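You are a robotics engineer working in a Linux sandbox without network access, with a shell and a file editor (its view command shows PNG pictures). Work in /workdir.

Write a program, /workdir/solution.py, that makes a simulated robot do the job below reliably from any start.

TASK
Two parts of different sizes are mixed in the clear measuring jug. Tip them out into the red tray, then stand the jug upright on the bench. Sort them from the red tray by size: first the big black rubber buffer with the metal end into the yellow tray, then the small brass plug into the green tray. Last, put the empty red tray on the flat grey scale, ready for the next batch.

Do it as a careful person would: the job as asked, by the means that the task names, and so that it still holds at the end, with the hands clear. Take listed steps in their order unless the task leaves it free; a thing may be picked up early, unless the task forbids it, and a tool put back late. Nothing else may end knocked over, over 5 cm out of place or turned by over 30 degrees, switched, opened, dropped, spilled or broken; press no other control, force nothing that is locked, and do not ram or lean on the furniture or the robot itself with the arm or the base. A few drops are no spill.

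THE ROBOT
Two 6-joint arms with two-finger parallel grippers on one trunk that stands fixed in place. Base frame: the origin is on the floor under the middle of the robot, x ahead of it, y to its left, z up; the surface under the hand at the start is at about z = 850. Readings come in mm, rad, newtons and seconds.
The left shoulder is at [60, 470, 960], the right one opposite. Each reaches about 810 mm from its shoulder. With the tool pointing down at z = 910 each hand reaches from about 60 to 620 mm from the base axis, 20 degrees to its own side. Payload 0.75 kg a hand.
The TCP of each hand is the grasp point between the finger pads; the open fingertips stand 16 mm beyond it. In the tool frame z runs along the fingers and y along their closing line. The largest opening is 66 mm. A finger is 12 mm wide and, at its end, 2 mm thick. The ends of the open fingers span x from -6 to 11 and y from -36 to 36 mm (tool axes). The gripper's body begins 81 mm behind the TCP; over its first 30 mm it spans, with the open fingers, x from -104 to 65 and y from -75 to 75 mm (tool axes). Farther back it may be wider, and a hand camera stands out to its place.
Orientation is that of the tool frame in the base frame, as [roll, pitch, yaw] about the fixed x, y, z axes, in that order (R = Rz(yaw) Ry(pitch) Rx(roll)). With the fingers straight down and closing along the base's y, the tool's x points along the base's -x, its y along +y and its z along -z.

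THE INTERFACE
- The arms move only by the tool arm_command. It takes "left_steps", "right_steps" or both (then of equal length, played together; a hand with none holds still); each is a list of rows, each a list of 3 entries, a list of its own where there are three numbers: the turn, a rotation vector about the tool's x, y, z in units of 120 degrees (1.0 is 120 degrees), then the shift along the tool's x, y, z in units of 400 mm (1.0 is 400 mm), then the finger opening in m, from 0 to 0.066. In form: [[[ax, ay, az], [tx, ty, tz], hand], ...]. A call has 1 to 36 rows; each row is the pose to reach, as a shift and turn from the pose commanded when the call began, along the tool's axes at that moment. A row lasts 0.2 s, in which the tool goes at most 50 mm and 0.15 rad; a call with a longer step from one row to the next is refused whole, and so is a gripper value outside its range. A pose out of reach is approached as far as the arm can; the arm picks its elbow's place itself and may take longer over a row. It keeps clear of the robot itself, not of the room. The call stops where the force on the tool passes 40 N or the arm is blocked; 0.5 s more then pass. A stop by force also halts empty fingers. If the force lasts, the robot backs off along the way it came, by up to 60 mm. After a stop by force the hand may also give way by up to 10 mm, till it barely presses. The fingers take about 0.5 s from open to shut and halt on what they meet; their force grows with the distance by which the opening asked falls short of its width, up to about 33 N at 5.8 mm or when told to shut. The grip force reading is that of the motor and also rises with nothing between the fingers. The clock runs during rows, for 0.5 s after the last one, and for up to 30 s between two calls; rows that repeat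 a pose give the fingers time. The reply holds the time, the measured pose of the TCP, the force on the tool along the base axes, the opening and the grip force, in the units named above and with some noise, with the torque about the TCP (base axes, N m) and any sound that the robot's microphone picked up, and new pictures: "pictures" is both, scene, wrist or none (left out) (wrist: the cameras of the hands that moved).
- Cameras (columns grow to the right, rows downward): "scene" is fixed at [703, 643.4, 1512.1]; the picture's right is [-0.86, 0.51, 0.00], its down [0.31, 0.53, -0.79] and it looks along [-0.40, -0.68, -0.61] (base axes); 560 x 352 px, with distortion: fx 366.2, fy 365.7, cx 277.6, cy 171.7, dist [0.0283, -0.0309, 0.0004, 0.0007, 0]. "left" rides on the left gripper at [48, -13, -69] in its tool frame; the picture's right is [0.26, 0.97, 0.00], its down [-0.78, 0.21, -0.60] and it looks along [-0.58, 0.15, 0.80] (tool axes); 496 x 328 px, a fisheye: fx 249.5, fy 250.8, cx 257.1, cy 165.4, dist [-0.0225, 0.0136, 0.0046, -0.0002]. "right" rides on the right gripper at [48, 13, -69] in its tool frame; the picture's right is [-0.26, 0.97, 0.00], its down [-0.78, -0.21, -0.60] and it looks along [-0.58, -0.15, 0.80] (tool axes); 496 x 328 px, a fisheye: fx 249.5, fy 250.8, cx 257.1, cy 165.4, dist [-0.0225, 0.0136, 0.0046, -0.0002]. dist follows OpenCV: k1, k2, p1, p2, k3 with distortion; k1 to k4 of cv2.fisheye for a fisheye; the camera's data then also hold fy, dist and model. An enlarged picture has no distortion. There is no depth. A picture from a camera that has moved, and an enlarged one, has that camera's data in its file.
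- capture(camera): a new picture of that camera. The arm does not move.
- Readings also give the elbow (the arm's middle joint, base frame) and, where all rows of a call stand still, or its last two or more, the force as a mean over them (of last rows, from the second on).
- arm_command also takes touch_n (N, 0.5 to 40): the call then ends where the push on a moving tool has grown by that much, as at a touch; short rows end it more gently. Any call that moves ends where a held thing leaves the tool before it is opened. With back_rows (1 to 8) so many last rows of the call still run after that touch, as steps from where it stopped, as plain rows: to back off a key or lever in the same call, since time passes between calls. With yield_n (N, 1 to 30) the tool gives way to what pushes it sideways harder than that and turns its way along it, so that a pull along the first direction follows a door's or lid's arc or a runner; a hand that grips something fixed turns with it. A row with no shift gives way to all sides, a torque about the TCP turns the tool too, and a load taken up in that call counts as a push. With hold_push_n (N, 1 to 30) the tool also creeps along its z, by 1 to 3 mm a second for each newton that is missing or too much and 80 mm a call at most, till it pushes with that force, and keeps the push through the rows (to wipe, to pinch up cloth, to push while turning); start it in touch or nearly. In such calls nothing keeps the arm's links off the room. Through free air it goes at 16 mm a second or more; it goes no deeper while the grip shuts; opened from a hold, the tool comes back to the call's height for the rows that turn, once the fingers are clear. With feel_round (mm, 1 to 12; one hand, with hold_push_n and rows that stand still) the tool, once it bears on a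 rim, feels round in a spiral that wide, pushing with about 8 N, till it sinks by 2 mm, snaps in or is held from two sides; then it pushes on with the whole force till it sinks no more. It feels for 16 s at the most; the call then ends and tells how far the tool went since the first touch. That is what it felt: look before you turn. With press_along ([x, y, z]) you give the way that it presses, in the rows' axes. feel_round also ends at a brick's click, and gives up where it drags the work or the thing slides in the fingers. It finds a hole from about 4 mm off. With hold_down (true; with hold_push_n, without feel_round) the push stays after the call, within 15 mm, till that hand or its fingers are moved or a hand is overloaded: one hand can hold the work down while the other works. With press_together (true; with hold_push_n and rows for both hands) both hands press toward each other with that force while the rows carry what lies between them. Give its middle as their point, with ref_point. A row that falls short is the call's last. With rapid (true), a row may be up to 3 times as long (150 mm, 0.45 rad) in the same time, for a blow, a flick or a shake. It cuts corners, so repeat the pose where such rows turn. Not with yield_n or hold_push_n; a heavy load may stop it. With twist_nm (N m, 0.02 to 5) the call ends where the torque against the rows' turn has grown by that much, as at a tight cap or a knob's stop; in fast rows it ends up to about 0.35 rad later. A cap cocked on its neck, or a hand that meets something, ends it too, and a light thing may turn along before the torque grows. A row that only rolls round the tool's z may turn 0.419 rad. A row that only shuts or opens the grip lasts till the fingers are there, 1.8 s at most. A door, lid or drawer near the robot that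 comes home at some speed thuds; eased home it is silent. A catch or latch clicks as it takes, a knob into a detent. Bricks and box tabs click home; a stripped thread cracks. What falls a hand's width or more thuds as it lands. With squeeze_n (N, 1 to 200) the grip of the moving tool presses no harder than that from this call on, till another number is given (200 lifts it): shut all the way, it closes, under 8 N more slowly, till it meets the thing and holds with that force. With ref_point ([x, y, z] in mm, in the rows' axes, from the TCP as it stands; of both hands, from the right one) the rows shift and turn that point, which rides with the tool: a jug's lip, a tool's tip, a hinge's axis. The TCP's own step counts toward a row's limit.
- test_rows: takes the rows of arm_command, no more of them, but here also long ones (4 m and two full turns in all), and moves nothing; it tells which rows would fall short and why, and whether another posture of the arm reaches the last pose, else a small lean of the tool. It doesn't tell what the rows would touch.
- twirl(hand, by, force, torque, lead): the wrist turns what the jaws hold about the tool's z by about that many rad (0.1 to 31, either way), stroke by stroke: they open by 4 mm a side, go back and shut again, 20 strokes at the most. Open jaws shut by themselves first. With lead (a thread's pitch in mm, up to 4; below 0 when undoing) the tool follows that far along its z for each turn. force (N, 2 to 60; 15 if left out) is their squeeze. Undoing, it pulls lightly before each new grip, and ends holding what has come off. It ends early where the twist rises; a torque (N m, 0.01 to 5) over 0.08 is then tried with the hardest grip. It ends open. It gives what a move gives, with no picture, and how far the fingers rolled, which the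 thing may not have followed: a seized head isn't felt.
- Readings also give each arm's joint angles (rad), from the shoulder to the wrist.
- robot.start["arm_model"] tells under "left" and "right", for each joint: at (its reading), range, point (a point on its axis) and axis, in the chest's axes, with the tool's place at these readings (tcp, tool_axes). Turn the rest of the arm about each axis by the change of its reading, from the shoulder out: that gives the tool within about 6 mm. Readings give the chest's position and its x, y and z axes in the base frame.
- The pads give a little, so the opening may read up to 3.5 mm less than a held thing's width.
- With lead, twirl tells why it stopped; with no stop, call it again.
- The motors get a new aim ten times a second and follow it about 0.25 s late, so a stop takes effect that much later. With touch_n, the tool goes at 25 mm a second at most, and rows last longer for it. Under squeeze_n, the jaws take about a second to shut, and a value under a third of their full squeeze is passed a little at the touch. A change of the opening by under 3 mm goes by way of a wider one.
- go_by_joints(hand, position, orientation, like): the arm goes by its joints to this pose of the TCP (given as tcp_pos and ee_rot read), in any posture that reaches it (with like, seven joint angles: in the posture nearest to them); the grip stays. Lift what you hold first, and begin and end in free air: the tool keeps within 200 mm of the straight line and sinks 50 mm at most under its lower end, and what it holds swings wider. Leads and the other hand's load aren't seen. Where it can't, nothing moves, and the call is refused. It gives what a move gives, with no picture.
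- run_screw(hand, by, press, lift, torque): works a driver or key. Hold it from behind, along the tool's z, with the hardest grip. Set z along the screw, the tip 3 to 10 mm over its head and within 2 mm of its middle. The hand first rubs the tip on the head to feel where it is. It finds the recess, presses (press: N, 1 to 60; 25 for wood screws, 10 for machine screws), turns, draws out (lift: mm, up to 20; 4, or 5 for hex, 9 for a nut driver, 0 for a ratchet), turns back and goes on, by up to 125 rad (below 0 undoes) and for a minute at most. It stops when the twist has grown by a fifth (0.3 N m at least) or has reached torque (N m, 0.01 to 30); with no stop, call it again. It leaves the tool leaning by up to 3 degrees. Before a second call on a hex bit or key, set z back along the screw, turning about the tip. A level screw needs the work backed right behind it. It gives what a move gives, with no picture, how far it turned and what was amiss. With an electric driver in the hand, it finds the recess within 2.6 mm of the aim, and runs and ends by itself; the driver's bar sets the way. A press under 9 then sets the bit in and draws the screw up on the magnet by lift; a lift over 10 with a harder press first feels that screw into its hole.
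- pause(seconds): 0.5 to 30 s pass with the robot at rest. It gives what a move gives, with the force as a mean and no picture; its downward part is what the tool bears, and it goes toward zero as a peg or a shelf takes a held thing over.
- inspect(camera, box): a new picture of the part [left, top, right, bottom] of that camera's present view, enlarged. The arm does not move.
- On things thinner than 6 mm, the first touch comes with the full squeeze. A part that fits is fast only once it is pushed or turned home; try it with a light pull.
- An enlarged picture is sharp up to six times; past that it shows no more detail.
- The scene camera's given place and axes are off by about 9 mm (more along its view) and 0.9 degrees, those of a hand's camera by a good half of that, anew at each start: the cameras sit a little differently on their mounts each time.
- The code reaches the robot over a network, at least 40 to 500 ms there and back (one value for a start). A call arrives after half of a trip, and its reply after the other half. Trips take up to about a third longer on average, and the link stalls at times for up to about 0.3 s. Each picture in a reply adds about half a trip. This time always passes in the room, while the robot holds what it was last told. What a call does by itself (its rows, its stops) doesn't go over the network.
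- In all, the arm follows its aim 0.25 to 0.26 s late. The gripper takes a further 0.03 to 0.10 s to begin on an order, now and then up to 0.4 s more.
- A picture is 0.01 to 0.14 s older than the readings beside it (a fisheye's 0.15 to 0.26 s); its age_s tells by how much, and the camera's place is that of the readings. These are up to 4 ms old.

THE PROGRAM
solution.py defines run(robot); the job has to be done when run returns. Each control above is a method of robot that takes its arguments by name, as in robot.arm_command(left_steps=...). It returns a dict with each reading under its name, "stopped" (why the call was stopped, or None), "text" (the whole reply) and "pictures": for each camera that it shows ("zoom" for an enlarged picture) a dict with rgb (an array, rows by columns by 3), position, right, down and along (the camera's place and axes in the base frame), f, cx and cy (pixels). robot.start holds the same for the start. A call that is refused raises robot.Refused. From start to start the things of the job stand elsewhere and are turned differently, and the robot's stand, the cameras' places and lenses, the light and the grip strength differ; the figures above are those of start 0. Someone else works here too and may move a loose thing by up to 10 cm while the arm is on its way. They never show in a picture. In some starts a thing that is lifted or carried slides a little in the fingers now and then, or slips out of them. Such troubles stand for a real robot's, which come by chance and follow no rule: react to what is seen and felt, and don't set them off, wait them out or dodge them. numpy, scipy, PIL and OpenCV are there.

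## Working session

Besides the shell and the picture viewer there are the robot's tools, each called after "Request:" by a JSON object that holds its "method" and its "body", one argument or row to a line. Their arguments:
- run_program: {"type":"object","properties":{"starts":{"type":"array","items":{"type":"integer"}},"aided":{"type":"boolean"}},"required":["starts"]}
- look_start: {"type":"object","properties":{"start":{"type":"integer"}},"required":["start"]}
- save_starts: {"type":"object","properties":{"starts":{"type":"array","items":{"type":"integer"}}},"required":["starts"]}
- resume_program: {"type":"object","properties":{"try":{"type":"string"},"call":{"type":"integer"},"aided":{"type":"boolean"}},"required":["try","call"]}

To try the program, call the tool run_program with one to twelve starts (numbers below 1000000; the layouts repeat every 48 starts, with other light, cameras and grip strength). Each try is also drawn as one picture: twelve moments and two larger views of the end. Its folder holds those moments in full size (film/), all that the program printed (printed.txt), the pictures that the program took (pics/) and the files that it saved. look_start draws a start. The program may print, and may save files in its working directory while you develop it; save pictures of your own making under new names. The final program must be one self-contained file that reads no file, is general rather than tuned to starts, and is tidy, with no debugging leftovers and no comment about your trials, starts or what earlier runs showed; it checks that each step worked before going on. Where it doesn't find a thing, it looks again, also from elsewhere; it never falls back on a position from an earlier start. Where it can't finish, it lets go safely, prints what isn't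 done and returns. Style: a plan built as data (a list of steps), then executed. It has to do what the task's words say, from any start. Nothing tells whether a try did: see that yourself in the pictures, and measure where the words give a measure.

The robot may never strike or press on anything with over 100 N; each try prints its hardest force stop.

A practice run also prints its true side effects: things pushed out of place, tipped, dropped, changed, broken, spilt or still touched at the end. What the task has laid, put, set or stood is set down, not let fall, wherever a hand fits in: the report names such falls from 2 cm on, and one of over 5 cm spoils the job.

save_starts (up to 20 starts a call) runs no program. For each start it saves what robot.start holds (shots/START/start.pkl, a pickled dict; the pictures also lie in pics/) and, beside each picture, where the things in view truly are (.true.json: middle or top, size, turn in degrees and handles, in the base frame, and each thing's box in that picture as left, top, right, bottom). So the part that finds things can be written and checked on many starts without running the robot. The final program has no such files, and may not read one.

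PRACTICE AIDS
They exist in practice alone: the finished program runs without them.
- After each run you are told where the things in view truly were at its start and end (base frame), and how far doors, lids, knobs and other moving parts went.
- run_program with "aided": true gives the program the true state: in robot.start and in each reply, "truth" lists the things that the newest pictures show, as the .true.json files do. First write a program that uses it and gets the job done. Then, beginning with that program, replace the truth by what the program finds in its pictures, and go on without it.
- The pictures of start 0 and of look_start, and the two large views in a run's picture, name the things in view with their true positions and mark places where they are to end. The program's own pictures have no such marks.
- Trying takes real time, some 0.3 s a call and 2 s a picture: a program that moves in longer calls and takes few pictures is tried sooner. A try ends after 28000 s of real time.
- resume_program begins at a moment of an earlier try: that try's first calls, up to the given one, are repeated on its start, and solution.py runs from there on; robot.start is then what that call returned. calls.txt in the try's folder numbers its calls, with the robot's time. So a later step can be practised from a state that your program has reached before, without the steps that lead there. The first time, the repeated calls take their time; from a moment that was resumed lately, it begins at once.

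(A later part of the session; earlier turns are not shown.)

```bash
cd /workdir; cat src/c_survey.py src/d_parts.py
```

```text
# ---------------------------------------------------------------- trays and calibration

TRAY_HALF, TRAY_HEIGHT, TRAY_WALL = np.array([85.0, 60.0]), 35.0, 3.0
TRAY_FLOOR = BENCH + 4.0
FILLED_HEIGHT = 60.0   # of a tray in which a part stands on end
TRAY_CORNERS = np.array([(x, y, z) for x in (-85, 85) for y in (-60, 60) for z in (0, TRAY_HEIGHT)])
WORK_CORNER, WORK_SIZE = np.array([80.0, -520.0]), np.array([760.0, 1080.0])


def tray_outline(eye):
    """A tray's outline from an eye in its own frame: points, directions, normals, and which are feet."""
    rows = []
    for axis, side in itertools.product((0, 1), (1, -1)):
        outward, along = side * np.eye(3)[axis], np.eye(3)[1 - axis]
        ahead = eye @ outward - TRAY_HALF[axis]
        radius, z, inset = (3.0, 3.0, 0.8) if ahead > 0 else (1.5, 32.5, -0.15)
        bulge = radius * unit(np.array([eye[2] - z, -ahead]))
        edge = outward * (TRAY_HALF[axis] - inset - radius + bulge[0]) + UP * (z + bulge[1])
        half = TRAY_HALF[1 - axis] - 12
        rows += [[edge + s * along, along, outward, [ahead > 0] * 3] for s in np.arange(-half, half + 1, 8)]
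    points, along, outward, foot = np.array(rows, float).transpose(1, 0, 2)
    return points, along, outward, foot[:, 0] > 0


def tray_edges(view, name, place, height, reach):
    """Outline points of a tray (own frame) with the pixels, normals and weights found for them."""
    pose = standing(place, height)
    points, along, outward, foot = tray_outline(carry(inv(pose), view.pose[:3, 3]))
    pixels, normals = view.outline(carry(pose, points), along @ pose[:3, :3].T, outward @ pose[:3, :3].T)
    density = view.focal / norm(pose[:3, 3] - view.pose[:3, 3])
    strength, region = view.paints[name]
    found, pixels = view.snap(strength, pixels, normals, max(reach * density, 2), 3, region)
    others = sum(paint[1] for other, paint in view.paints.items() if other != name)
    found &= ~foot | (sample(others, pixels + max(3, 2 * density) * normals, 0) < 0.5)
    weights = np.where(foot, 0.5, 1.0) / np.hypot(0.25, 0.3 * density)
    return points[found], pixels[found], normals[found], weights[found]


def edge_misfit(view, edges, pose, camera=None):
    points, pixels, normals, weights = edges
    return ((view.project(carry(pose, points), camera) - pixels) * normals).sum(1) * weights


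def tray_solid(margin=0.0):
    """Points along the edges of a tray, grown by a margin."""
    side = np.linspace(-1, 1, 7)
    return np.array([(x * (TRAY_HALF[0] + margin), y * (TRAY_HALF[1] + margin), z) for x in side for y in side
                     for z in (0, TRAY_HEIGHT + margin) if max(abs(x), abs(y)) == 1])


def stray_paint(view, name, old, new):
    """The share of a tray's paint, seen at a new pose, that it could not show at its old one."""
    paint = view.paints[name][1] * view.plain * view.mask(carry(new, tray_solid()))
    return (paint * (1 - view.mask(carry(old, tray_solid(2))))).sum() / (paint.sum() + 1)


def spot_tray(view, name, expected, height):
    """The place (x, y, yaw) where a picture shows a tray; None if too little of it is seen."""
    cell, level = 4.0, height + TRAY_HEIGHT / 2
    shape = tuple((WORK_SIZE / cell).astype(int))
    painted = view.plan(view.paints[name][1] * view.plain, WORK_CORNER, shape, cell, level)
    if painted.sum() * cell ** 2 < 5000:
        return None
    bare = view.plan(view.plain, WORK_CORNER, shape, cell, level) - painted
    grid = np.stack(np.mgrid[:shape[0], :shape[1]], axis=-1) * cell + WORK_CORNER
    middle = np.average(grid.reshape(-1, 2), axis=0, weights=painted.ravel()) if expected is None else expected[:2]
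    sight = np.r_[middle, level] - view.pose[:3, 3]
    smear = np.clip(sight[:2] / abs(sight[2]), -2, 2) * TRAY_HEIGHT / 2
    distance = 0 if expected is None else norm(grid - expected[:2], axis=2)
    best = (-np.inf, None, 0)
    for yaw in (0 if expected is None else expected[2]) + rad(np.arange(-90, 90, 5)):
        corners = (TRAY_CORNERS @ turn_z(yaw).T)[:, :2]
        inner = np.zeros((81, 81), np.float32)
        fill_hull(inner, np.vstack([corners + smear, corners - smear])[:, ::-1] / cell + 40)
        rim = cv2.dilate(inner, np.ones((11, 11), np.uint8)) - inner
        covered = cv2.filter2D(painted, -1, inner - 1.5 * rim, borderType=cv2.BORDER_CONSTANT)
        score = (covered - 0.6 * cv2.filter2D(bare, -1, inner, borderType=cv2.BORDER_CONSTANT)) / inner.sum()
        if expected is not None:
            score -= 0.0005 * distance + 0.03 * abs(yaw - expected[2]) + (distance > 220)
        at = np.unravel_index(score.argmax(), shape)
        if score[at] > best[0]:
            best = (score[at], np.r_[grid[at], yaw], covered[at] / inner.sum())
    return best[1] if best[0] > 0.2 and best[2] > 0.3 else None


def fit_tray(view, name, expected, height=BENCH):
    """A tray's place and edges in one picture, with the camera taken as known; or None."""
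    place = spot_tray(view, name, expected, height)
    if place is None:
        return None
    for reach in (14, 8, 6):
        edges = tray_edges(view, name, place, height, reach)
        if len(edges[0]) < 16:
            return None
        for _ in range(3):
            misfit, slope = jacobian(lambda p: edge_misfit(view, edges, standing(p, height)), place, (0.1, 0.1, 1e-3))
            weighted = slope.T / (1 + (misfit / reach) ** 2)
            place = place - np.linalg.solve(weighted @ slope + np.diag([0.1, 0.1, 300]), weighted @ misfit)
    return place, edges


class Survey:
    """One Gaussian estimate of the arms' joint offsets, the cameras' mounts and the trays' places."""

    SLOTS = {"left": slice(0, 12), "right": slice(12, 24), "scene": slice(24, 30),
             "red": slice(30, 33), "green": slice(33, 36), "yellow": slice(36, 39), "jitter": slice(39, 45)}
    ARM_DOUBT = [3, 3, 6, 0.006, 0.006, 0.008, 0.025, 0.025, 0.03, 0.05, 0.05, 0.05]
    SCENE_DOUBT = [5, 5, 10, 0.01, 0.01, 0.01]
    TRAY_DOUBT = [100, 100, 1]
    JITTER_DOUBT = [0.5, 0.5, 0.8, 0.002, 0.002, 0.002]
    TRAYS = ("red", "green", "yellow")

    def __init__(self, start):
        self.doubt = np.r_[self.ARM_DOUBT * 2, self.SCENE_DOUBT, self.TRAY_DOUBT * 3, self.JITTER_DOUBT]
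        self.state, self.spread = np.zeros(len(self.doubt)), np.diag(self.doubt ** 2)
        self.given_mounts = {hand: inv(read_pose(start, hand)) @ camera_pose(start["pictures"][hand]) for hand in SIDE}
        self.known, self.seen, self.moved = set(), set(), set()
        self.heights = dict.fromkeys(self.TRAYS, BENCH)

    def offsets(self, hand):
        return self.state[self.SLOTS[hand]][6:]

    def mounts(self):
        return {hand: self.given_mounts[hand] @ nudge(self.state[self.SLOTS[hand]]) for hand in SIDE}

    def tray(self, name):
        return standing(self.state[self.SLOTS[name]], self.heights[name])

    def camera(self, view, state):
        own, pose = state[self.SLOTS[view.camera]], view.given
        if view.camera in SIDE:
            q = view.arms[view.camera]
            pose = forward(view.camera, q + own[6:]) @ inv(forward(view.camera, q)) @ pose
        return pose @ nudge(own) @ nudge(state[self.SLOTS["jitter"]])

    def view(self, camera, picture, reading):
        view = View(camera, picture, reading, self.mounts())
        view.pose = self.camera(view, self.state)
        return view

    def freed(self, state, spread, name, value):
        """Copies of an estimate in which all that was known of one slot is given up."""
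        state, spread, slot = state.copy(), spread.copy(), self.SLOTS[name]
        spread[slot, :] = spread[:, slot] = 0
        spread[slot, slot] = np.diag(self.doubt[slot] ** 2)
        state[slot] = value
        return state, spread

    def loosen(self, name, by):
        """Allow for a tray having been nudged by about so many mm."""
        slot = self.SLOTS[name]
        self.spread[slot, slot] += np.diag([by, by, by / 80]) ** 2

    def put(self, name, pose):
        """Note that a tray has been left at about this pose."""
        self.state, self.spread = self.freed(self.state, self.spread, name, place_of(pose))
        self.heights[name] = pose[2, 3]

    def solve(self, misfit, names, prior, spread, scales, begin=None):
        """Robust update from a misfit that depends on the named slots: state, spread and cost."""
        active = np.concatenate([np.arange(len(prior))[self.SLOTS[name]] for name in names])
        state, firmness = (prior if begin is None else begin).copy(), inv(spread)

        def of_active(values):
            trial = state.copy()
            trial[active] = values
            return misfit(trial)

        for scale in scales:
            value, slope = jacobian(of_active, state[active], self.doubt[active] * 1e-3)
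            weighted = 0.15 * slope.T / (1 + (value / scale) ** 2)
            total, pull = firmness.copy(), firmness @ (state - prior)
            total[np.ix_(active, active)] += weighted @ slope
            pull[active] += weighted @ value
            state = state - np.linalg.solve(total, pull)
        cost = 0.6 * np.log1p((misfit(state) / 2) ** 2).sum() + (state - prior) @ firmness @ (state - prior)
        return state, inv(total), cost

    def learn_mount(self, view):
        """Find where a hand's camera sits from the outline of its open fingers."""
        hand, slot = view.camera, self.SLOTS[view.camera]
        shape, density = finger_outline(view.gaps[hand]), view.focal / 100

        def contrast(shift):
            pixels, normals = view.outline(*shape, self.given_mounts[hand] @ frame(position=shift))
            outer, inner = (sample(view.brightness, pixels + s * density * normals) for s in (1, -1))
            return np.nansum(np.clip(outer - inner, -1, 0.7))

        state = self.state.copy()
        across, along = np.arange(-12, 13, 2), np.arange(-24, 25, 4)
        state[slot][:3] = max(itertools.product(across, across, along), key=contrast)
        for reach in (3, 1.5, 1):
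            pixels, normals = view.outline(*shape, self.given_mounts[hand] @ nudge(state[slot]))
            found, pixels = view.snap(-view.brightness, pixels, normals, reach * density, 0.08)
            edges = shape[0][found], pixels[found], normals[found], 10 / density

            def misfit(trial):
                return edge_misfit(view, edges, np.eye(4), self.given_mounts[hand] @ nudge(trial[slot]))

            state, spread, _ = self.solve(misfit, [hand], self.state, self.spread, (4 * reach, 2 * reach), state)
        if (abs(misfit(state)) < 3).sum() < 0.6 * len(found):
            return False
        self.state, self.spread = state, spread
        self.known.add(hand)
        return True

    def learn(self, view, names=TRAYS):
        """Take in the trays that a picture shows; `seen` and `moved` tell which."""
        fits = {name: fit_tray(view, name, self.state[self.SLOTS[name]] if name in self.known else None,
                               self.heights[name]) for name in names}
        fits = {name: fit for name, fit in fits.items() if fit is not None}
        edges = {name: fit[1] for name, fit in fits.items()}
        self.seen, self.moved = set(fits), set()
        if not fits:
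            return view

        def misfit(trial):
            camera = self.camera(view, trial)
            return np.concatenate([edge_misfit(view, found, standing(trial[self.SLOTS[name]], self.heights[name]), camera)
                                   for name, found in edges.items()])

        active, outcomes = [view.camera, "jitter", *fits], []
        familiar = [name for name in fits if name in self.known]
        for count in range(len(familiar) + 1):
            for moved in itertools.combinations(familiar, count):
                prior = self.state, self.spread
                for name in set(moved) | (set(fits) - self.known):
                    prior = self.freed(*prior, name, fits[name][0])
                state, _, cost = self.solve(misfit, active, *prior, (200, 30, 6, 2))
                outcomes.append((cost + 30 * count, state, prior, moved))
            if min(outcome[0] for outcome in outcomes) < 30 * (count + 1):
                break
        _, state, prior, moved = min(outcomes, key=lambda outcome: outcome[0])
        view.pose = self.camera(view, state)
        misread = [name for name in moved if stray_paint(
            view, name, self.tray(name), standing(state[self.SLOTS[name]], self.heights[name])) < 0.015]
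        if misread:
            nudged = [name for name in misread if norm((state - self.state)[self.SLOTS[name]] * (1, 1, 80)) < 8]
            for name in nudged:
                self.loosen(name, 3)
            view.pose = self.camera(view, self.state)
            return self.learn(view, [name for name in fits if name in nudged or name not in misread])
        for reach in (4, 2):
            view.pose = self.camera(view, state)
            edges = {name: tray_edges(view, name, state[self.SLOTS[name]], self.heights[name], reach) for name in fits}
            state, spread, _ = self.solve(misfit, active, *prior, (3, 2), state)
        view.pose = self.camera(view, state)
        self.state, self.spread = self.freed(state, spread, "jitter", 0)
        self.known |= set(fits)
        self.moved = set(moved)
        return view


# ---------------------------------------------------------------- finding the parts

Rod = namedtuple("Rod", "material radius low high sides")
PARTS = {"buffer": [Rod("rubber", 20, -25, 3, 24), Rod("mirror", 19, 3, 5, 24), Rod("metal", 4, 5, 25, 12)],
         "plug": [Rod("brass", 15.6, -15, -3, 6), Rod("brass", 12, -3, 15, 24)]}
BULK = {"buffer": -10.0, "plug": -2.0}   # where on its axis the middle of a part's body lies
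LEANS = ((0, 1), (180, 1), (90, 12), (62, 8), (125, 8), (155, 6))   # tilts (degrees) to try, each in so many directions
PART_POINTS = {name: np.vstack([ring(rod.radius, z, rod.sides) for rod in rods for z in (rod.low, rod.high)])
               for name, rods in PARTS.items()}


def resting(name, axes, place, floor):
    """A part's pose with these axes, over a place (x, y) and touching a floor."""
    return frame(axes, (place[0], place[1], floor - (PART_POINTS[name] @ axes[2]).min()))


def part_evidence(view, trays):
    """A view's materials, without what the trays hide or mimic."""
    inside = view.mask(*(carry(pose, tray_solid(-TRAY_WALL) + TRAY_WALL * UP)[1::2] for pose in trays.values()))
    outside = view.mask(*(carry(pose, tray_solid()) for pose in trays.values())) * (1 - inside)
    yellow = view.mask(*(carry(pose, tray_solid(3)) for name, pose in trays.items() if name == "yellow"))
    seen = view.materials
    evidence = {"brass": np.where(yellow > 0, -0.1, np.maximum(seen["brass"], 2.4 * seen["glint"] * inside - 1)),
                "rubber": np.where(inside > 0, seen["rubber"], seen["black"]) - yellow * seen["brass"].clip(0),
                **{name: np.where(inside > 0, seen[name] + yellow * seen["glare"], seen[name].clip(max=0) + seen["glint"])
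                   for name in ("metal", "mirror")}}
    return {"shown": view.clear * (1 - 0.7 * outside), "plug": seen["brass"].clip(0) * (1 - yellow),
            "buffer": np.maximum(evidence["rubber"], evidence["metal"] * inside).clip(0),
            **{name: np.where((outside > 0) & (image < 0), 0.3 * image, image) for name, image in evidence.items()}}


def part_match(view, evidence, name, pose):
    """How much (mm2) of a part's silhouette looks as it should, less what does not, and how much of it shows;
    then the same (mm) for its outline."""
    eye = (view.pose[:3, 3] - pose[:3, 3]) @ pose[:3, :3]
    pixels = view.project(carry(pose, PART_POINTS[name]))
    low = np.maximum(pixels.min(0), 0).astype(int)
    high = np.minimum(pixels.max(0) + 2, view.rgb.shape[1::-1]).astype(int)
    if (high <= low).any():
        return np.zeros(4)
    rods, window, size = PARTS[name], np.s_[low[1]:high[1], low[0]:high[0]], norm(eye) / view.focal
    covered, first = np.zeros((high - low)[::-1], np.uint8), np.cumsum([0] + [2 * rod.sides for rod in rods])
    edges, clear, total = view.edges[window], view.clear[window], np.zeros(4)
    for k in sorted(range(len(rods)), key=lambda k: abs(2 * eye[2] - rods[k].low - rods[k].high)):
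        corners = cv2.convexHull((pixels[first[k]:first[k + 1]] - low).astype(np.float32))[:, 0] @ [1, 1j]
        corners = np.r_[corners, corners[0]]
        lengths = np.r_[0, np.cumsum(abs(np.diff(corners)))]
        marks = np.interp(np.arange(0, lengths[-1], 2 / size), lengths, corners)
        middles, ways = (marks[1:] + marks[:-1]) / 2, np.diff(marks)
        at = middles.imag.round().astype(int).clip(0, len(covered) - 1), middles.real.round().astype(int).clip(0, covered.shape[1] - 1)
        free = (1 - covered[at]) * clear[at]
        shape = np.zeros_like(covered)
        fill_hull(shape, pixels[first[k]:first[k + 1]] - low)
        match, shown = (evidence[kind][window][shape > covered].sum() * size ** 2 for kind in (rods[k].material, "shown"))
        total += (match, abs(match) if rods[k].material == "mirror" else shown,
                  -2 * free @ (edges[at] * np.conj(ways / abs(ways)) ** 2).real, 2 * free.sum())
        covered |= shape
    return total


def part_blend(view, evidence, name, pose):
    """The share of a band round a part's silhouette that looks like the part as well."""
    inner, outer = (view.mask(carry(pose, PART_POINTS[name] + by * unit(PART_POINTS[name]))) for by in (4, 16))
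    band = (outer - inner) * view.clear
    return (band * evidence[name]).sum() / (band.sum() + 1)


def spot_part(views, trays, name, middle, reach):
    """Places (x, y) within reach of a middle where something like the part shows, the best first."""
    cell, radius = 2.0, {"buffer": 19, "plug": 14}[name]
    corner, shape = middle[:2] - reach - 40, (int(reach + 40),) * 2
    plan = sum(view.plan(part_evidence(view, trays)[name], corner, shape, cell, TRAY_FLOOR + radius)
               for view in views) / len(views)
    grid = np.stack(np.mgrid[:shape[0], :shape[1]], axis=-1) * cell + corner
    score = (blur(plan, 0.5 * radius / cell) - blur(plan, 1.5 * radius / cell)) * (norm(grid - middle[:2], axis=2) < reach)
    peaks = (score == cv2.dilate(score, np.ones((15, 15), np.uint8))) & (score > 0.12)
    places = list(grid[peaks][np.argsort(-score[peaks])])
    if name == "buffer":   # standing on the bench, it shows little but the rim of its grey plate
        rim = loop(ring(19.5, 30, 48), 3)
        places[:0] = [place[:2] for place in spot_shape(views, [rim], BENCH, [0.0], middle, reach)[:1]
                      if floor_at(trays, place) == BENCH
                      and max(line_support(view, standing(place), lambda eye: rim) for view in views) > 0.5]
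    return places


def fit_part(views, trays, name, place, known=None):
    """A part's pose near a place, or near a known pose, and how well (up to 1) the views bear it out."""
    seen = [(view, part_evidence(view, trays)) for view in views]
    floor, bulk, dice = floor_at(trays, place), BULK[name] * UP, np.random.default_rng(0)
    spread = np.array([4, 4, 1.5, 0.16, 0.16, 0.4 * (name == "plug")])

    def pose_of(axes, at):
        return shifted(resting(name, axes, at - axes @ bulk, floor), max(at[2], 0) * UP)

    def rated(axes, at):
        pose = pose_of(axes, at)
        return np.mean([part_match(*pair, name, pose) @ (1, 0, 5, 0) for pair in seen]) - 8 * pose[2, 3], axes, at

    def bettered(fit, moves, size):
        for move in dice.normal(size=(moves, 6)) * spread * size * (dice.random((moves, 6)) < 0.6):
            fit = max(fit, rated(fit[1] @ turn(move[3:]), fit[2] + move[:3]), key=lambda fit: fit[0])
        return fit

    if known is None:
        fits = [rated(turn_z(azimuth) @ turn_y(rad(tilt)), np.r_[place[:2], 0]) for tilt, count in LEANS
                for azimuth in np.arange(count) * 2 * np.pi / count]
    else:
        fits = [rated(known[:3, :3], np.r_[carry(known, bulk)[:2], 0])] * 4
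    for count, moves, size in ((40, 30, 1.0), (14, 60, 0.7), (5, 120, 0.45), (2, 120, 0.2)):
        fits = sorted((bettered(fit, moves, size) for fit in fits[:count]), key=lambda fit: -fit[0])
    pose = pose_of(*fits[0][1:])
    match, area, backed, length = np.sum([part_match(*pair, name, pose) for pair in seen], axis=0)
    blend = np.mean([part_blend(*pair, name, pose) for pair in seen])
    by_colour = match / max(area, 3 * PARTS[name][0].radius ** 2 * len(views)) - 1.5 * blend
    return pose, 0.25 * by_colour + 0.75 * backed / max(length, 100 * len(views))


def depth_in(tray, place):
    """How far a place lies inside a tray's inner walls; below 0 outside them."""
    return (TRAY_HALF - TRAY_WALL - abs(carry(inv(tray), np.r_[place[:2], BENCH])[:2])).min()


def floor_at(trays, place):
    return TRAY_FLOOR if any(depth_in(pose, place) > 0 for pose in trays.values()) else BENCH
```

```bash
cd /workdir; cat src/e_shapes.py src/g_arm.py
```

```text
# ---------------------------------------------------------------- finding the jug and the scale

JUG_HEIGHT = 145.0
JUG_BODY = np.vstack([ring(49.5, 0), ring(55, 75), ring(60, 145), [(73, 0, 145)]])
JUG_HANDLE = np.array(list(itertools.product((-100, -55), (-11, 11), (35, 85, 133))), float)
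HANDLE_PATH = np.array([(-62, 0, 130), (-78, 0, 130), (-90, 0, 124), (-95.5, 0, 108), (-94.4, 0, 75), (-93.2, 0, 38)])
NEARBY = np.array(list(itertools.product(range(-9, 10, 3), range(-9, 10, 3), [0])))
SCALE_TOP, SCALE_BUTTON = BENCH + 18, np.array([-104.0, -55.0, 0])


def stroke(corners, step):
    """Points and directions along a line through the corners."""
    corners = np.asarray(corners, float)
    lengths = np.r_[0, np.cumsum(norm(np.diff(corners, axis=0), axis=1))]
    marks = np.linspace(0, lengths[-1], round(lengths[-1] / step) + 1)
    ends = np.stack([np.interp(marks, lengths, column) for column in corners.T], axis=1)
    return np.stack([(ends[1:] + ends[:-1]) / 2, unit(np.diff(ends, axis=0))])


def loop(corners, step=4):
    return stroke(np.vstack([corners, corners[:1]]), step)


def rounded(low, high, radius):
    """The corners of a level rectangle with rounded corners."""
    arcs = ring(radius, 0, 32).reshape(4, 8, 3)
    (x0, y0), (x1, y1) = np.add(low, radius), np.subtract(high, radius)
    return np.vstack([arc + (x, y, 0) for arc, (x, y) in zip(arcs, ((x1, y1), (x0, y1), (x0, y0), (x1, y0)))])


JUG_RINGS = [loop(ring(40.5, 2, 48), 6), loop(ring(48.7, 2, 48), 8), loop(ring(59, 145, 48), 7)]
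SCALE_FACE = np.hstack([loop(rounded((-117, -30), (-93, 30), 0.5), 3), loop(ring(10, 0) + SCALE_BUTTON, 3)])
SCALE_LINES = np.hstack([loop(rounded((-128, -85), (92, 85), 20), 6), SCALE_FACE])


def spot_shape(views, lines, height, yaws, middle, reach):
    """Places (x, y, yaw) near a middle where the views' edges follow some level lines, the best first."""
    cell = 2.0
    half = int(max(norm(line[0][:, :2], axis=1).max() for line in lines) / cell) + 2
    corner, shape = middle[:2] - reach - half * cell, (int(2 * reach / cell) + 2 * half,) * 2
    fields = {}
    for z in {line[0][0, 2] for line in lines}:
        fields[z] = 0
        for view in views:
            density = view.focal / norm(np.r_[middle[:2], height] - view.pose[:3, 3])
            rgb, valid = (view.plan(image, corner, shape, cell, height + z)
                          for image in (blur(view.rgb, 0.4 * cell * density), view.clear))
            fields[z] = fields[z] + edge_field(rgb, valid)
    scores = np.zeros((len(yaws), *shape), np.float32)
    for score, yaw in zip(scores, yaws):
        for line in lines:
            points, along = line @ turn_z(yaw).T
            kernel, field = np.zeros((2 * half + 1,) * 2, np.complex64), fields[points[0, 2]]
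            np.add.at(kernel, tuple((points[:, :2] / cell + half).round().astype(int).T), -(along @ [1j, 1, 0]) ** 2)
            score += sum(cv2.filter2D(part(field), -1, part(kernel), borderType=cv2.BORDER_CONSTANT)
                         for part in (np.real, np.imag))
    best = scores.max(0)
    grid = np.stack(np.mgrid[:shape[0], :shape[1]], axis=-1) * cell + corner
    peaks = (best == cv2.dilate(best, np.ones((15, 15), np.uint8))) & (norm(grid - middle[:2], axis=2) < reach)
    places = np.c_[grid[peaks], np.asarray(yaws)[scores.argmax(0)[peaks]]]
    return list(places[np.argsort(-best[peaks])])


def line_support(view, pose, lines_from, unseen=0.3):
    """The mean support for a thing's lines, which may depend on the eye's place; unseen ones count a little against it."""
    points, along = lines_from(carry(inv(pose), view.pose[:3, 3]))
    support, visible = view.support(carry(pose, points), along @ pose[:3, :3].T)
    return support @ visible / (8 + visible.sum() + unseen * (1 - visible).sum())


def body_lines(eye):
    """The jug's rings and its flanks as seen from an eye, all in the jug's frame."""
    lines, bearing = list(JUG_RINGS), np.arctan2(eye[1], eye[0])
    cosine = (49.5 + eye[2] * 9.5 / 145) / norm(eye[:2])
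    if cosine < 0.95:
        for flank in (turn_z(bearing + side * np.arccos(cosine))[:, 0] for side in (1, -1)):
            lines.append(stroke([50 * flank + 8 * UP, 57.5 * flank + 125 * UP], 6))
    return np.hstack(lines)


def handle_lines(eye):
    """The outline of the jug's handle as seen from an eye, both in the jug's frame."""
    middle, along = stroke(HANDLE_PATH, 4)
    normal, wide = unit(np.cross(along, eye - middle)), np.array([0.0, 1.0, 0.0])
    thick, wide = 5.4 * np.cross(wide, along), 11.3 * wide
    across = unit(np.stack([(normal * thick).sum(1), normal @ wide], axis=1))
    edge = across[:, :1] * thick + across[:, 1:] * wide
    return np.stack([np.vstack([middle + edge, middle - edge]), np.vstack([along, along])])


def jug_lines(eye):
    return np.hstack([body_lines(eye), handle_lines(eye)])


def refit_jug(view, place, firmness=(0, 0, 0)):
    """The support for the jug near a place, and its (x, y, yaw); firmness holds it there, in its own axes."""
    def support(change):
        pose = standing(place) @ standing(change, 0)
        return line_support(view, pose, jug_lines) - np.dot(firmness, np.square(change))

    grid = sorted(NEARBY, key=support)
    best, change = max((climb(support, at, (1.5, 1.5, 0.03), 1) for at in grid[-3:]), key=lambda fit: fit[0])
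    return best, place_of(standing(place) @ standing(change, 0))


def fit_jug(view, place):
    """The support for the jug near a place, whichever way its handle points, and its (x, y, yaw)."""
    grid = sorted(place + NEARBY, key=lambda at: line_support(view, standing(at), body_lines))
    _, place = climb(lambda at: line_support(view, standing(at), body_lines), grid[-1], (1.5, 1.5, 0), 1)
    turned = [np.r_[place[:2], yaw] for yaw in rad(np.arange(0, 360, 1.5))]
    return refit_jug(view, max(turned, key=lambda at: line_support(view, standing(at), handle_lines)))


def spot_jug(view, middle, reach):
    """The support for the likeliest jug within reach of a middle, and its (x, y, yaw)."""
    places = spot_shape([view], JUG_RINGS, BENCH, [0.0], middle, reach)[:4]
    return max([(0.0, None)] + [fit_jug(view, place) for place in places], key=lambda fit: fit[0])


def refit_scale(view, place, unseen=0.3):
    """The support for the scale near a place, and (x, y, yaw) of its pan."""
    def support(at):
        return line_support(view, standing(at, SCALE_TOP), lambda eye: SCALE_LINES, unseen)

    grid = sorted(place + NEARBY, key=support)
    return max((climb(support, at, (2, 2, 0.03), 2) for at in grid[-2:]), key=lambda fit: fit[0])


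def face_support(view, scale):
    """The support for the display and the button of a scale at this pose, which show even when it is laden."""
    return line_support(view, scale, lambda eye: SCALE_FACE, 0)


def spot_scale(view, middle, reach, last=None):
    """The support for the likeliest scale within reach of a middle, or at its last pose, and (x, y, yaw) of its pan."""
    places = spot_shape([view], [SCALE_LINES], SCALE_TOP, rad(np.arange(0, 360, 4)), middle, reach)[:6]
    fits = [refit_scale(view, place) for place in places + ([] if last is None else [place_of(last)])]
    fits = [((support + face_support(view, standing(place, SCALE_TOP))) / 2, place) for support, place in fits]
    return max([(0.0, None)] + fits, key=lambda fit: fit[0])


# ---------------------------------------------------------------- moving and looking

HOVER = 55.0
Load = namedtuple("Load", "name held points home")   # pose and points in the tool frame; the tool's pose when taken


class Slipped(Trouble):
    """What a hand held has left it."""


def lag(hand, q, way):
    """How far friction and weight keep each joint from its command after it moved the given way."""
    tool, elbow, wrist = skeleton(hand, q)
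    radii = [norm((point - shoulder(hand))[:2]) for point in (elbow, wrist, carry(tool, (0, 0, -110)))]
    load = np.dot(radii, (0.0069, 0.0029, 0.0088))
    rising = np.array([-0.0015, -0.002, -0.008, -0.003, -0.003, -0.004])
    falling = np.array([0.0015, 0.0043 * load, 0.004, 0.003, 0.003, 0.004])
    return (rising + falling) / 2 + way * (rising - falling) / 2


def heading_to(hand, point):
    return np.arctan2(*(point[:2] - shoulder(hand)[:2])[::-1])


def backed(pose, by):
    """A tool pose drawn back along the fingers."""
    return pose @ frame(position=(0, 0, -by))


class Arm:
    """Moves one hand through true poses, allowing for joint offsets, friction and sag."""

    def __init__(self, cell, hand):
        self.cell, self.hand, self.gap, self.load = cell, hand, OPEN, None
        self.command = read_pose(cell.reading, hand)
        self.wanted = read_joints(cell.reading, hand)
        self.way, self.bias = np.zeros(6), np.zeros(6)

    @property
    def offsets(self):
        return self.cell.survey.offsets(self.hand)

    @property
    def pose(self):
        """Where the tool is."""
        return forward(self.hand, read_joints(self.cell.reading, self.hand) + self.offsets)

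    @property
    def aim(self):
        """Where the tool was last sent."""
        return forward(self.hand, self.wanted + self.offsets)

    @property
    def shortfall(self):
        return norm(self.pose[:3, 3] - self.aim[:3, 3])

    @property
    def opening(self):
        return self.cell.reading[self.hand + "_finger_gap"]

    def joints(self, pose):
        q = inverse(self.hand, pose)
        if q is None:
            raise Trouble(f"a pose is out of the {self.hand} arm's reach")
        return q - self.offsets

    def comfort(self, pose, extra=np.zeros((0, 3))):
        """Up to 1 for a pose well in reach and clear of the room; below 0 for one that will not do."""
        slack = ease(self.hand, pose)
        if slack <= 0.02:
            return -1.0
        points = np.vstack([arm_points(self.hand, inverse(self.hand, pose)), carry(pose, extra)])
        return min(slack / 0.25, (self.cell.headroom(points) - 4) / 15, (self.cell.leeway(points) + 30) / 40, 1.0)

    def effort(self, pose):
        return abs(inverse(self.hand, pose) - self.wanted).sum()

    def send(self, path, gaps, **options):
        """Run through joint readings, a row each. If the arm is held up, returns how many of them were passed."""
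        steps, last, way, command = [], self.wanted, self.way, self.command
        for index, (q, gap) in enumerate(zip(path, gaps)):
            way = np.where(abs(q - last) > 4e-4, np.sign(q - last), way)
            target = forward(self.hand, q - lag(self.hand, q, way) - self.bias)
            steps += [(pose, gap, q, way, index) for pose in between(command, target, 48, 0.145)]
            last, command = q, target
        while steps:
            chunk, steps = steps[:36], steps[36:]
            changes = [inv(self.command) @ step[0] for step in chunk]
            rows = [[(turn_vector(change[:3, :3]) / rad(120)).tolist(), (change[:3, 3] / 400).tolist(),
                     float(np.clip(step[1], 0, OPEN)) / 1000] for change, step in zip(changes, chunk)]
            self.cell.reading = self.cell.robot.arm_command(**{self.hand + "_steps": rows}, **options)
            self.command, self.gap, self.wanted, self.way, _ = chunk[-1]
            if self.cell.reading["stopped"] or "out of reach" in self.cell.reading["text"] or self.shortfall > 40:
                self.wanted = read_joints(self.cell.reading, self.hand)
                _, self.gap, _, self.way, index = min(chunk, key=lambda step: abs(step[2] - self.wanted).sum())
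                self.command = forward(self.hand, self.wanted - lag(self.hand, self.wanted, 0) - self.bias)
                return index
        return None

    def feel_load(self):
        if self.load and (self.opening < 0.8 or "left the tool" in (self.cell.reading["stopped"] or "")):
            raise Slipped(f"it slipped from the {self.hand} hand")

    def follow(self, poses, touching=False):
        """Go through poses. In free air, joint friction can pass for a push: a stop is tried once more, slowly."""
        path, stops = [self.joints(pose) for pose in poses], []
        while (passed := self.send(path + path[-1:], [self.gap] * (len(path) + 1))) is not None:
            self.feel_load()
            if touching or len(stops) > 2 or any(norm(self.pose[:3, 3] - stop) < 10 for stop in stops):
                raise Trouble(f"the {self.hand} arm met something")
            stops.append(self.pose[:3, 3])
            path = path[min(passed, len(path) - 1):]
            path = [*np.linspace(self.wanted, path[0], 4)[1:],
                    *(q for a, b in zip(path, path[1:]) for q in ((a + b) / 2, b))]
        self.feel_load()
        if not touching:
            self.bias = np.clip(self.bias + read_joints(self.cell.reading, self.hand) - self.wanted, -0.05, 0.05)

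    def line(self, pose, step=25, touching=False):
        """Go straight to a pose, by so many mm a row."""
        self.follow(between(self.aim, pose, step), touching)

    def within_reach(self, pose):
        """The pose, drawn towards the shoulder as far as need be."""
        inward = unit(shoulder(self.hand) - pose[:3, 3]) * [1, 1, 0]
        drawn = (shifted(pose, by * inward) for by in range(0, 200, 8))
        return next((trial for trial in drawn if ease(self.hand, trial) > 0), pose)

    def travel(self, goal):
        """Go to a pose, no higher than it takes to pass over what stands on the way."""
        start, first, last = self.aim[:3, 3], self.wanted + self.offsets, self.joints(goal) + self.offsets
        count = int(np.ceil(max(norm(goal[:3, 3] - start) / 30, abs(last - first).max() / 0.11, 1)))
        tip = np.vstack([fingers(self.gap)] + ([self.load.points] if self.load else []))
        poses = [self.within_reach(frame(forward(self.hand, q)[:3, :3], place))
                 for q, place in zip(np.linspace(first, last, count + 1), np.linspace(start, goal[:3, 3], count + 1))]
        bodies = [np.vstack([arm_points(self.hand, self.joints(pose) + self.offsets), carry(pose, tip)]) for pose in poses]
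        needs = np.array([12 - self.cell.headroom(body, FILLED_HEIGHT) for body in bodies])
        apart = abs(np.arange(count + 1) - np.arange(count + 1)[:, None])
        lifts = (needs - 25 * (apart - 1).clip(0)).max(1).clip(0)
        poses = [self.within_reach(shifted(pose, lift * UP)) for pose, lift in zip(poses, lifts)]
        self.follow(between(self.aim, poses[0], 20) + poses[1:] + between(poses[-1], goal, 20))

    def park(self):
        """Stand by, high up in front of the shoulder."""
        goal = frame(leaning(0, 0.1), shoulder(self.hand) + (220, 0, 190))
        if norm(self.aim[:3, 3] - goal[:3, 3]) > 60:
            self.travel(goal)

    def vantage(self, point, distance, like=-UP, unlike=None):
        """The handiest pose whose camera sees a point, along a sight like one and unlike another; or None."""
        side, best = SIDE[self.hand], (-np.inf, None)
        eye, aside = np.array([48.0, -13 * side, -69]), turn_z(-0.26 * side) @ turn_y(-0.38)
        for swerve, lean, roll in itertools.product(np.linspace(-1.2, 1.2, 7), np.arange(0.1, 0.9, 0.15),
                                                    rad(np.arange(0, 360, 30))):
            sight = leaning(heading_to(self.hand, point) + swerve, lean, roll)
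            axes = sight @ aside.T
            pose = frame(axes, point - distance * sight[:, 2] - axes @ eye)
            if (comfort := self.comfort(pose, fingers(OPEN))) > 0.15:
                fresh = 0 if unlike is None else min(norm(sight[:, 2] - unlike), 0.55)
                merit = min(comfort, 0.7) - 0.8 * norm(sight[:, 2] - like) + 2 * fresh - 0.04 * self.effort(pose)
                best = max(best, (merit, pose), key=lambda item: item[0])
        return best[1]

    def grip(self, gap, rows=1):
        """Set the fingers, gradually over so many rows."""
        gaps = list(np.linspace(self.opening, gap, rows + 1)[1:]) + [gap] * 2
        if self.send([self.wanted] * len(gaps), gaps) is not None:
            self.send([self.wanted] * 3, [gap] * 3)

    def close_in(self, pose, gap, least, most):
        """Bring the fingers, at a gap, to a pose along their length, and shut them on something so wide."""
        self.grip(gap)
        for by in (38, 22, 10):
            self.line(backed(pose, by), 8)
        self.line(pose, 4, touching=True)
        if self.shortfall > 7:
            raise Trouble(f"the {self.hand} fingers came down on something")
        self.grip(0, 3)
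        if not least < self.opening < most:
            raise Trouble(f"the {self.hand} fingers missed their hold")

    def withdraw(self):
        """Draw the loosened fingers back along their length and open them."""
        self.line(self.within_reach(backed(self.aim, HOVER)), 10)
        self.grip(OPEN)

    def take(self, name, pose, points):
        """Note that the fingers hold a thing that has this pose and these points in its own frame."""
        held = inv(self.pose) @ pose
        self.load = Load(name, held, carry(held, points), self.pose)

    def put_down(self, goal, gap):
        """Lower the load till the tool is at a pose, or the load stands sooner, and open to a gap."""
        self.travel(shifted(goal, 30 * UP))
        self.line(shifted(goal, 15 * UP), 6)
        try:
            self.line(goal, 4, touching=True)
        except Slipped:
            raise
        except Trouble:
            pass
        self.load = None
        self.grip(gap, 3)
        self.withdraw()


class Cell:
    """The robot, its newest readings and what its pictures have shown."""

    def __init__(self, robot):
        self.robot, self.reading = robot, robot.start
        self.survey = Survey(robot.start)
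        self.arms = {hand: Arm(self, hand) for hand in SIDE}
        self.jug = self.scale = None

    @property
    def carried(self):
        return {arm.load.name: arm for arm in self.arms.values() if arm.load}

    @property
    def trays(self):
        """The poses of the trays that have been seen and are not in a hand."""
        return {name: self.survey.tray(name) for name in Survey.TRAYS
                if name in self.survey.known and name not in self.carried}

    def headroom(self, points, tray_height=TRAY_HEIGHT):
        """The least height of the points over the scale, the trays and the jug."""
        level = np.full(len(points), SCALE_TOP + 4)
        for pose in self.trays.values():
            over = (abs((points - pose[:3, 3]) @ pose[:3, :2]) < TRAY_HALF + 20).all(1)
            level[over] = np.maximum(level[over], pose[2, 3] + tray_height)
        if self.jug is not None:
            x, y = ((points - self.jug[:3, 3]) @ self.jug[:3, :2]).T
            level[np.hypot(x - x.clip(-40, 10), y) < 80] = BENCH + JUG_HEIGHT + 5
        return (points[:, 2] - level).min()

    def leeway(self, points):
        """How far the points keep inside the area between the robot and the job's things, where nothing tall stands."""
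        corners = [shoulder("left"), shoulder("right"), (NEAR, 0, 0)]
        corners += [carry(pose, TRAY_CORNERS) for pose in self.trays.values()]
        corners += [carry(pose, ring(70, 0, 8)) for pose in (self.jug, self.scale) if pose is not None]
        sides = ConvexHull(np.vstack(corners)[:, :2]).equations
        return np.maximum(-(points[:, :2] @ sides[:, :2].T + sides[:, 2]).max(1), NEAR - points[:, 0]).min()

    def use(self, hand):
        """The arm, once the other one is out of its way."""
        if not self.arms[OTHER[hand]].load:
            self.arms[OTHER[hand]].park()
        return self.arms[hand]

    def look(self, camera):
        """A new picture, from which the trays' places and the calibration are brought up to date."""
        view = self.survey.view(camera, self.robot.capture(camera=camera)["pictures"][camera], self.reading)
        loads = [carry(arm.pose, arm.load.points) for arm in self.carried.values()]
        view.blind(loads + [carry(self.jug, solid) for solid in (JUG_BODY, JUG_HANDLE) if self.jug is not None])
        self.survey.learn(view, [name for name in Survey.TRAYS if name not in self.carried])
        view.blind(loads)
        return view

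    def enlarge(self, view, points):
        """An enlarged picture of these points, from where the view was just taken."""
        picture = self.robot.inspect(camera=view.camera, box=box_around(view, points))["pictures"]["zoom"]
        close = self.survey.view(view.camera, picture, self.reading)
        close.pose, close.grey = view.pose @ inv(view.given) @ close.given, view.grey
        return close

    def look_at(self, point, distance, hand=None, **sight):
        """A view of a point from a free hand: the given one or else the nearer, if it can."""
        for name in sorted(SIDE, key=lambda name: (name != hand, norm(shoulder(name) - point))):
            for further in (0, 70, 140):
                pose = None if self.arms[name].load else self.arms[name].vantage(point, distance + further, **sight)
                if pose is not None:
                    self.use(name).travel(pose)
                    return self.look(name)
        raise Trouble("no camera can be brought to see a place")
```

```bash
cd /workdir; cat src/h_pour.py src/i_grips.py
```

```text
# ---------------------------------------------------------------- carrying and tipping the jug

JUG_LIP, JUG_GRIP = np.array([64.0, 0, JUG_HEIGHT]), np.array([-95.0, 0, 90])
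JUG_POINTS = np.vstack([JUG_BODY, JUG_HANDLE])
JUG_SKIN = np.vstack([JUG_BODY] + [ring(49.5 + 10.5 * z / JUG_HEIGHT, z, 48) for z in np.linspace(0, JUG_HEIGHT, 30)])
JUG_CLEAR = BENCH + FILLED_HEIGHT + 15
SAFE_TILT, LEVEL_TILT, FULL_TILT = rad(65), rad(88), rad(125)


def handle_grip(side):
    """The tool's pose in the jug's frame: across the handle from one side, camera on top."""
    return frame(leaning(-side * np.pi / 2, rad(60), np.pi), JUG_GRIP) @ frame(position=(0, 0, 3) - PAD)


def aloft(jug):
    """The jug's pose at the height where it passes over trays, though it droops from its handle."""
    lowest = carry(jug, JUG_BODY)[:, 2].min() - 20 * max(jug[2, 2], 0) ** 2
    return shifted(jug, (JUG_CLEAR - lowest) * UP)


def tipped(tray, azimuth, twist, tilt):
    """The jug, twisted about its axis and tilted towards an azimuth. Its lip dips into a tray as far as there is room."""
    level, axes = np.interp(tilt, (SAFE_TILT, LEVEL_TILT), (0, 1)), turn_z(azimuth) @ turn_y(tilt)
    lip = tray[:3, 3] + (30 - 42 * level) * turn_z(azimuth)[:, 0]
    jug = aloft(frame(axes @ turn_z(twist), lip - axes @ JUG_LIP))
    skin = carry(inv(tray) @ jug, JUG_SKIN)
    below = np.where((abs(skin[:, :2]) < TRAY_HALF - 12).all(1), 8, TRAY_HEIGHT)
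    return shifted(jug, level * (below + 7 - skin[:, 2]).max() * UP)


def jug_way(start, end, held):
    """Tool poses that carry the jug, held at this pose in the tool's frame, over everything on the bench."""
    return [aloft(tool @ held) @ inv(held) for tool in between(start @ inv(held), end @ inv(held), 22, 0.08)]


def plan_pour(hand, jug, tray, held):
    """The merit, azimuth and twist of the easiest way to tip.

    Best is by the spout, square to a wall and away from the bench's edge, since the falling parts shove the tray.
    """
    def merit(azimuth, twist):
        poses = [tipped(tray, azimuth, twist, tilt) for tilt in (SAFE_TILT, *np.linspace(LEVEL_TILT, FULL_TILT + 0.05, 5))]
        least = min(ease(hand, pose @ inv(held)) for pose in poses + [aloft(pose) for pose in poses[1::2]])
        if least > 0:
            least = min(least, *(ease(hand, pose) for pose in jug_way(aloft(jug), poses[0], held)[::2]))
        if least <= 0:
            return -1.0
        return (min(least, 0.2) + 0.2 * min(least, 0.4) + 0.2 * min(np.cos(azimuth), 0.1)
                - 0.12 * abs(wrap(azimuth - place_of(tray)[2], np.pi / 2)) - 0.2 * abs(twist))

    return max((merit(*way), *way) for way in itertools.product(rad(np.arange(0, 360, 5)), rad([0, -25, 25])))


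def bare_spots(views, jug):
    """Places near a standing jug where the views show plain bench, or only the jug itself."""
    places = [place_of(jug) + (x, y, 0) for x in (15, 35, 55, 75) for y in range(-120, 151, 30)]
    footprints = np.array([carry(standing(place), np.vstack([ring(r, 0) for r in (15, 30, 45, 58)])) for place in places])
    shown = 0
    for view in views:
        total = view.colour.sum(2)
        plain = (np.ptp(view.colour, axis=2) < 0.08 * total) & (total > 0.55 * view.grey.sum())
        plain = np.maximum(plain * view.clear, view.mask(carry(jug, JUG_POINTS)))
        shown = np.maximum(shown, sample(plain, view.project(footprints), 0))
    return [place for place, share in zip(places, shown.mean(1)) if share > 0.94]


def apart(jug, tray):
    """The gap between a jug, with its handle, and a tray, as seen from above."""
    x, y, _ = carry(inv(tray) @ jug, JUG_POINTS).T
    return beyond(abs(x) - TRAY_HALF[0], abs(y) - TRAY_HALF[1]).min()


# ---------------------------------------------------------------- choosing how to take and leave things

WALL_DEPTH, WALL_GAP = 15.0, 16.0
Grasp = namedtuple("Grasp", "merit hand pose gap width")
# Where a part can be pinched, as (place on its axis, height over its axis, width): across it, and by its ends.
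ACROSS = {"buffer": [(z, 0, 40) for z in (-22, -16, -10, -3)] + [(12, 0, 8), (19, 0, 8)],
          "plug": [(-12, 0, 31), (-8, 0, 31), (3, 0, 24), (7, 0, 24), (12, 0, 24)]}
ENDS = {"buffer": [(-10, 14, 30), (0, 0, 50)], "plug": [(0, 4, 30)]}
# Points on a shut finger from the middle of its tip, the same whichever way round the hand is.
FINGER_SKIN = np.array([(x * (5 + 0.3 * back), outer * (1.2 + 0.39 * back), -back)
                        for back in (0, 3, 6, 9, 12, 16, 20, 25, 31, 38, 48, 60)
                        for x, outer in ((-1, 0), (0, 0), (1, 0), (-1, 1), (1, 1))])


def from_part(name, pose, points):
    x, y, z = np.moveaxis(carry(inv(pose), points), -1, 0)
    return np.min([beyond(np.hypot(x, y) - rod.radius, abs(z - (rod.low + rod.high) / 2) - (rod.high - rod.low) / 2)
                   for rod in PARTS[name]], axis=0)


def from_trays(trays, place, points):
    """How far points are from the trays; the one that holds the place counts as a pit, the others as blocks."""
    distance = np.full(points.shape[:-1], np.inf)
    for pose in trays.values():
        if (depth := depth_in(pose, place)) > -90:
            x, y, z = np.moveaxis(carry(inv(pose), points), -1, 0)
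            out = abs(x) - TRAY_HALF[0], abs(y) - TRAY_HALF[1]
            sides = [-np.maximum(*out) - TRAY_WALL] if depth > 0 else out
            distance = np.minimum(distance, beyond(*sides, z - TRAY_HEIGHT))
    return distance


def finger_skin(gaps):
    """For each gap, points on both fingers, from the middle between their tips."""
    one = FINGER_SKIN + np.multiply.outer(gaps, (0, 0.5, 0))[..., None, :]
    return np.concatenate([one, one * (1, -1, 1)], axis=-2)


def tool_poses(axes, tips):
    """The two tool poses whose fingers lie along these axes with the middle between their tips at a point."""
    return [frame(axes @ turn_z(flip), tips) @ frame(position=-PAD - FINGER_TIP * UP) for flip in (0, np.pi)]


def pinch_axes(name, pose, steepness):
    """Tool axes, at least so steep, with which a part might be pinched, each with the places that suit it."""
    lines = [(way, ACROSS[name]) for way in ring(1, 0, 48)[:24] @ pose[:3, :3].T] + [(pose[:3, 2], ENDS[name])]
    for closing, sites in lines:
        down = unit(closing * closing[2] - UP)
        for lean in rad(np.arange(-40, 41, 8)):
            along = turn(lean * closing) @ down
            if along[2] < -steepness:
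                yield np.c_[np.cross(closing, along), closing, along], sites


def plan_grasp(cell, name, pose, others, favoured=(), near=None):
    """The surest grasp of a part among other parts, or None. Grasps like those tried there in vain count for less.

    If an arm is near, only grasps much as it stands are weighed.
    """
    trays, place, grasps = cell.trays, pose[:3, 3], []
    tried = [tool for part, tool in cell.tried if part == name and norm(tool[:3, 3] - place) < 50]
    for axes, sites in pinch_axes(name, pose, 0.68 if near else 0.75):
        if near and min(norm(turn_vector(near.aim[:3, :3].T @ axes @ turn_z(flip))) for flip in (0, np.pi)) > 0.25:
            continue
        z, over, width, depth, aside, margin = np.array(
            [(*site, *rest) for site in sites for rest in itertools.product((4, 8, 12), (0, -3, 3), (1.2, 2, 3.2, 4.5, 7))]).T
        tips = place + np.outer(z, pose[:3, 2]) + np.outer(depth - over, axes[:, 2]) + np.outer(aside, axes[:, 0])
        skin = finger_skin(width + 2 * margin)
        points = tips[:, None] + skin @ axes.T
        room = np.min([from_trays(trays, place, points)] + [from_part(*other, points) for other in others.items()], axis=0)
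        room = np.minimum(room - 0.06 * skin[..., 2], points[..., 2] - floor_at(trays, place) + 1)
        room = np.minimum(room, from_part(name, pose, points) + 0.3).min(1)
        lever = norm(np.cross(tips - np.outer(depth, axes[:, 2]) - carry(pose, (0, 0, -4)), axes[:, 1]), axis=1)
        merits = (room.clip(max=3.5) + 0.25 * room.clip(3.5, 7) + 0.15 * depth.clip(max=10) - 0.05 * lever
                  - 0.15 * abs(aside) - 0.7 * (width < 10) - 0.7 * (width > 45) - 2 * (1 + axes[2, 2]) - 2 * axes[2, 1] ** 2)
        merits -= 1.2 * sum((abs(np.diag(tool[:3, :3].T @ axes)) > 0.95).all() for tool in tried)
        k = merits.argmax()
        for arm, tool in itertools.product([near] if near else cell.arms.values(), tool_poses(axes, tips[k])):
            if room[k] < -2.5 or near and near.aim[:3, 0] @ tool[:3, 0] < 0:
                continue
            comfort = min(arm.comfort(tool), arm.comfort(backed(tool, HOVER)), arm.comfort(shifted(tool, 45 * UP)))
            if comfort > 0.1:
                merit = merits[k] + 1.5 * min(comfort, 0.7) + 1.2 * (arm.hand in favoured) - 0.03 * arm.effort(tool)
                grasps.append(Grasp(merit, arm.hand, tool, width[k] + 2 * margin[k], width[k]))
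    return max(grasps, key=lambda grasp: grasp.merit, default=None)


def plan_release(cell, arm, name, held, gap, tray, others):
    """The tool's pose that rests a held part on a tray's floor, with room to open the fingers to a gap; or None."""
    best, heading = (-np.inf, None), heading_to(arm.hand, tray[:3, 3])
    for lean, roll, x, y in itertools.product(rad([0, 12, 22, 30, 37, 44]), rad(np.arange(0, 360, 30)),
                                              (0, -25, 25, -48, 48), (0, -22, 22)):
        part = resting(name, leaning(heading, lean, roll) @ held[:3, :3], carry(tray, (x, y, 0)), TRAY_FLOOR + 1)
        tool = part @ inv(held)
        if ease(arm.hand, tool) < 0.03:
            continue
        skin = carry(tool, finger_skin(gap) + PAD + FINGER_TIP * UP)
        rise = max(TRAY_FLOOR + 2 - skin[:, 2].min(), 0) * UP
        tool, points = shifted(tool, rise), np.vstack([skin, carry(part, PART_POINTS[name])]) + rise
        room = np.min([from_trays(cell.trays, part[:3, 3], points)] + [from_part(*other, points) for other in others.items()])
        merit = 0.04 * min(room, 20) - 0.03 * (part[2, 3] + rise[2] - BENCH) - 0.004 * np.hypot(x, y) - 0.03 * arm.effort(tool)
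        if room > 3 and merit + 1 > best[0]:
            comfort = min(arm.comfort(tool), arm.comfort(shifted(tool, 50 * UP)), arm.comfort(backed(tool, HOVER)))
            if comfort > 0.1:
                best = max(best, (merit + min(comfort, 0.8) / 0.8, tool), key=lambda item: item[0])
    return best[1]


def on_scale(scale, quarters):
    """A tray's pose on the middle of the scale's pan, turned by so many right angles."""
    return scale @ frame(turn_z(quarters * np.pi / 2))


def plan_tray_move(cell, name):
    """How to pinch a tray's wall and stand it on the scale: the hand, the grip in the tray's frame and its turn."""
    tray, best = cell.trays[name], (-np.inf, None)
    neighbours = {other: pose for other, pose in cell.trays.items() if other != name}
    for wall, along, lean in itertools.product(range(4), (0, -20, 20), rad([0, -12, 12, -24, 24, -34, 34])):
        side = turn_z(wall * np.pi / 2)
        tips = side @ (TRAY_HALF[wall % 2] - TRAY_WALL / 2, along, TRAY_HEIGHT - WALL_DEPTH)
        axes = side @ leaning(np.pi / 2, lean)
        room = from_trays(neighbours, tray[:3, 3], carry(tray, tips + finger_skin(WALL_GAP) @ axes.T)).min()
        for arm, grip, quarters in itertools.product(cell.arms.values(), tool_poses(axes, tips), range(4)):
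            ends = [tray @ grip, on_scale(cell.scale, quarters) @ grip]
            if min(ease(arm.hand, pose) for pose in ends) < 0.03:
                continue
            comfort = min(arm.comfort(pose) for pose in ends + [backed(end, HOVER) for end in ends])
            twist = abs(arm.joints(ends[0]) - arm.joints(ends[1])).max()
            merit = (min(comfort, 0.8) + 0.1 * min(room, 6) + 0.6 * (quarters % 2) + 0.3 * (wall % 2)
                     - 0.25 * twist - 0.008 * abs(along) - 0.3 * abs(lean) - 0.02 * arm.effort(ends[0]))
            if comfort > 0.1 and room > -1:
                best = max(best, (merit, (arm.hand, grip, quarters)), key=lambda item: item[0])
    return best[1]
```

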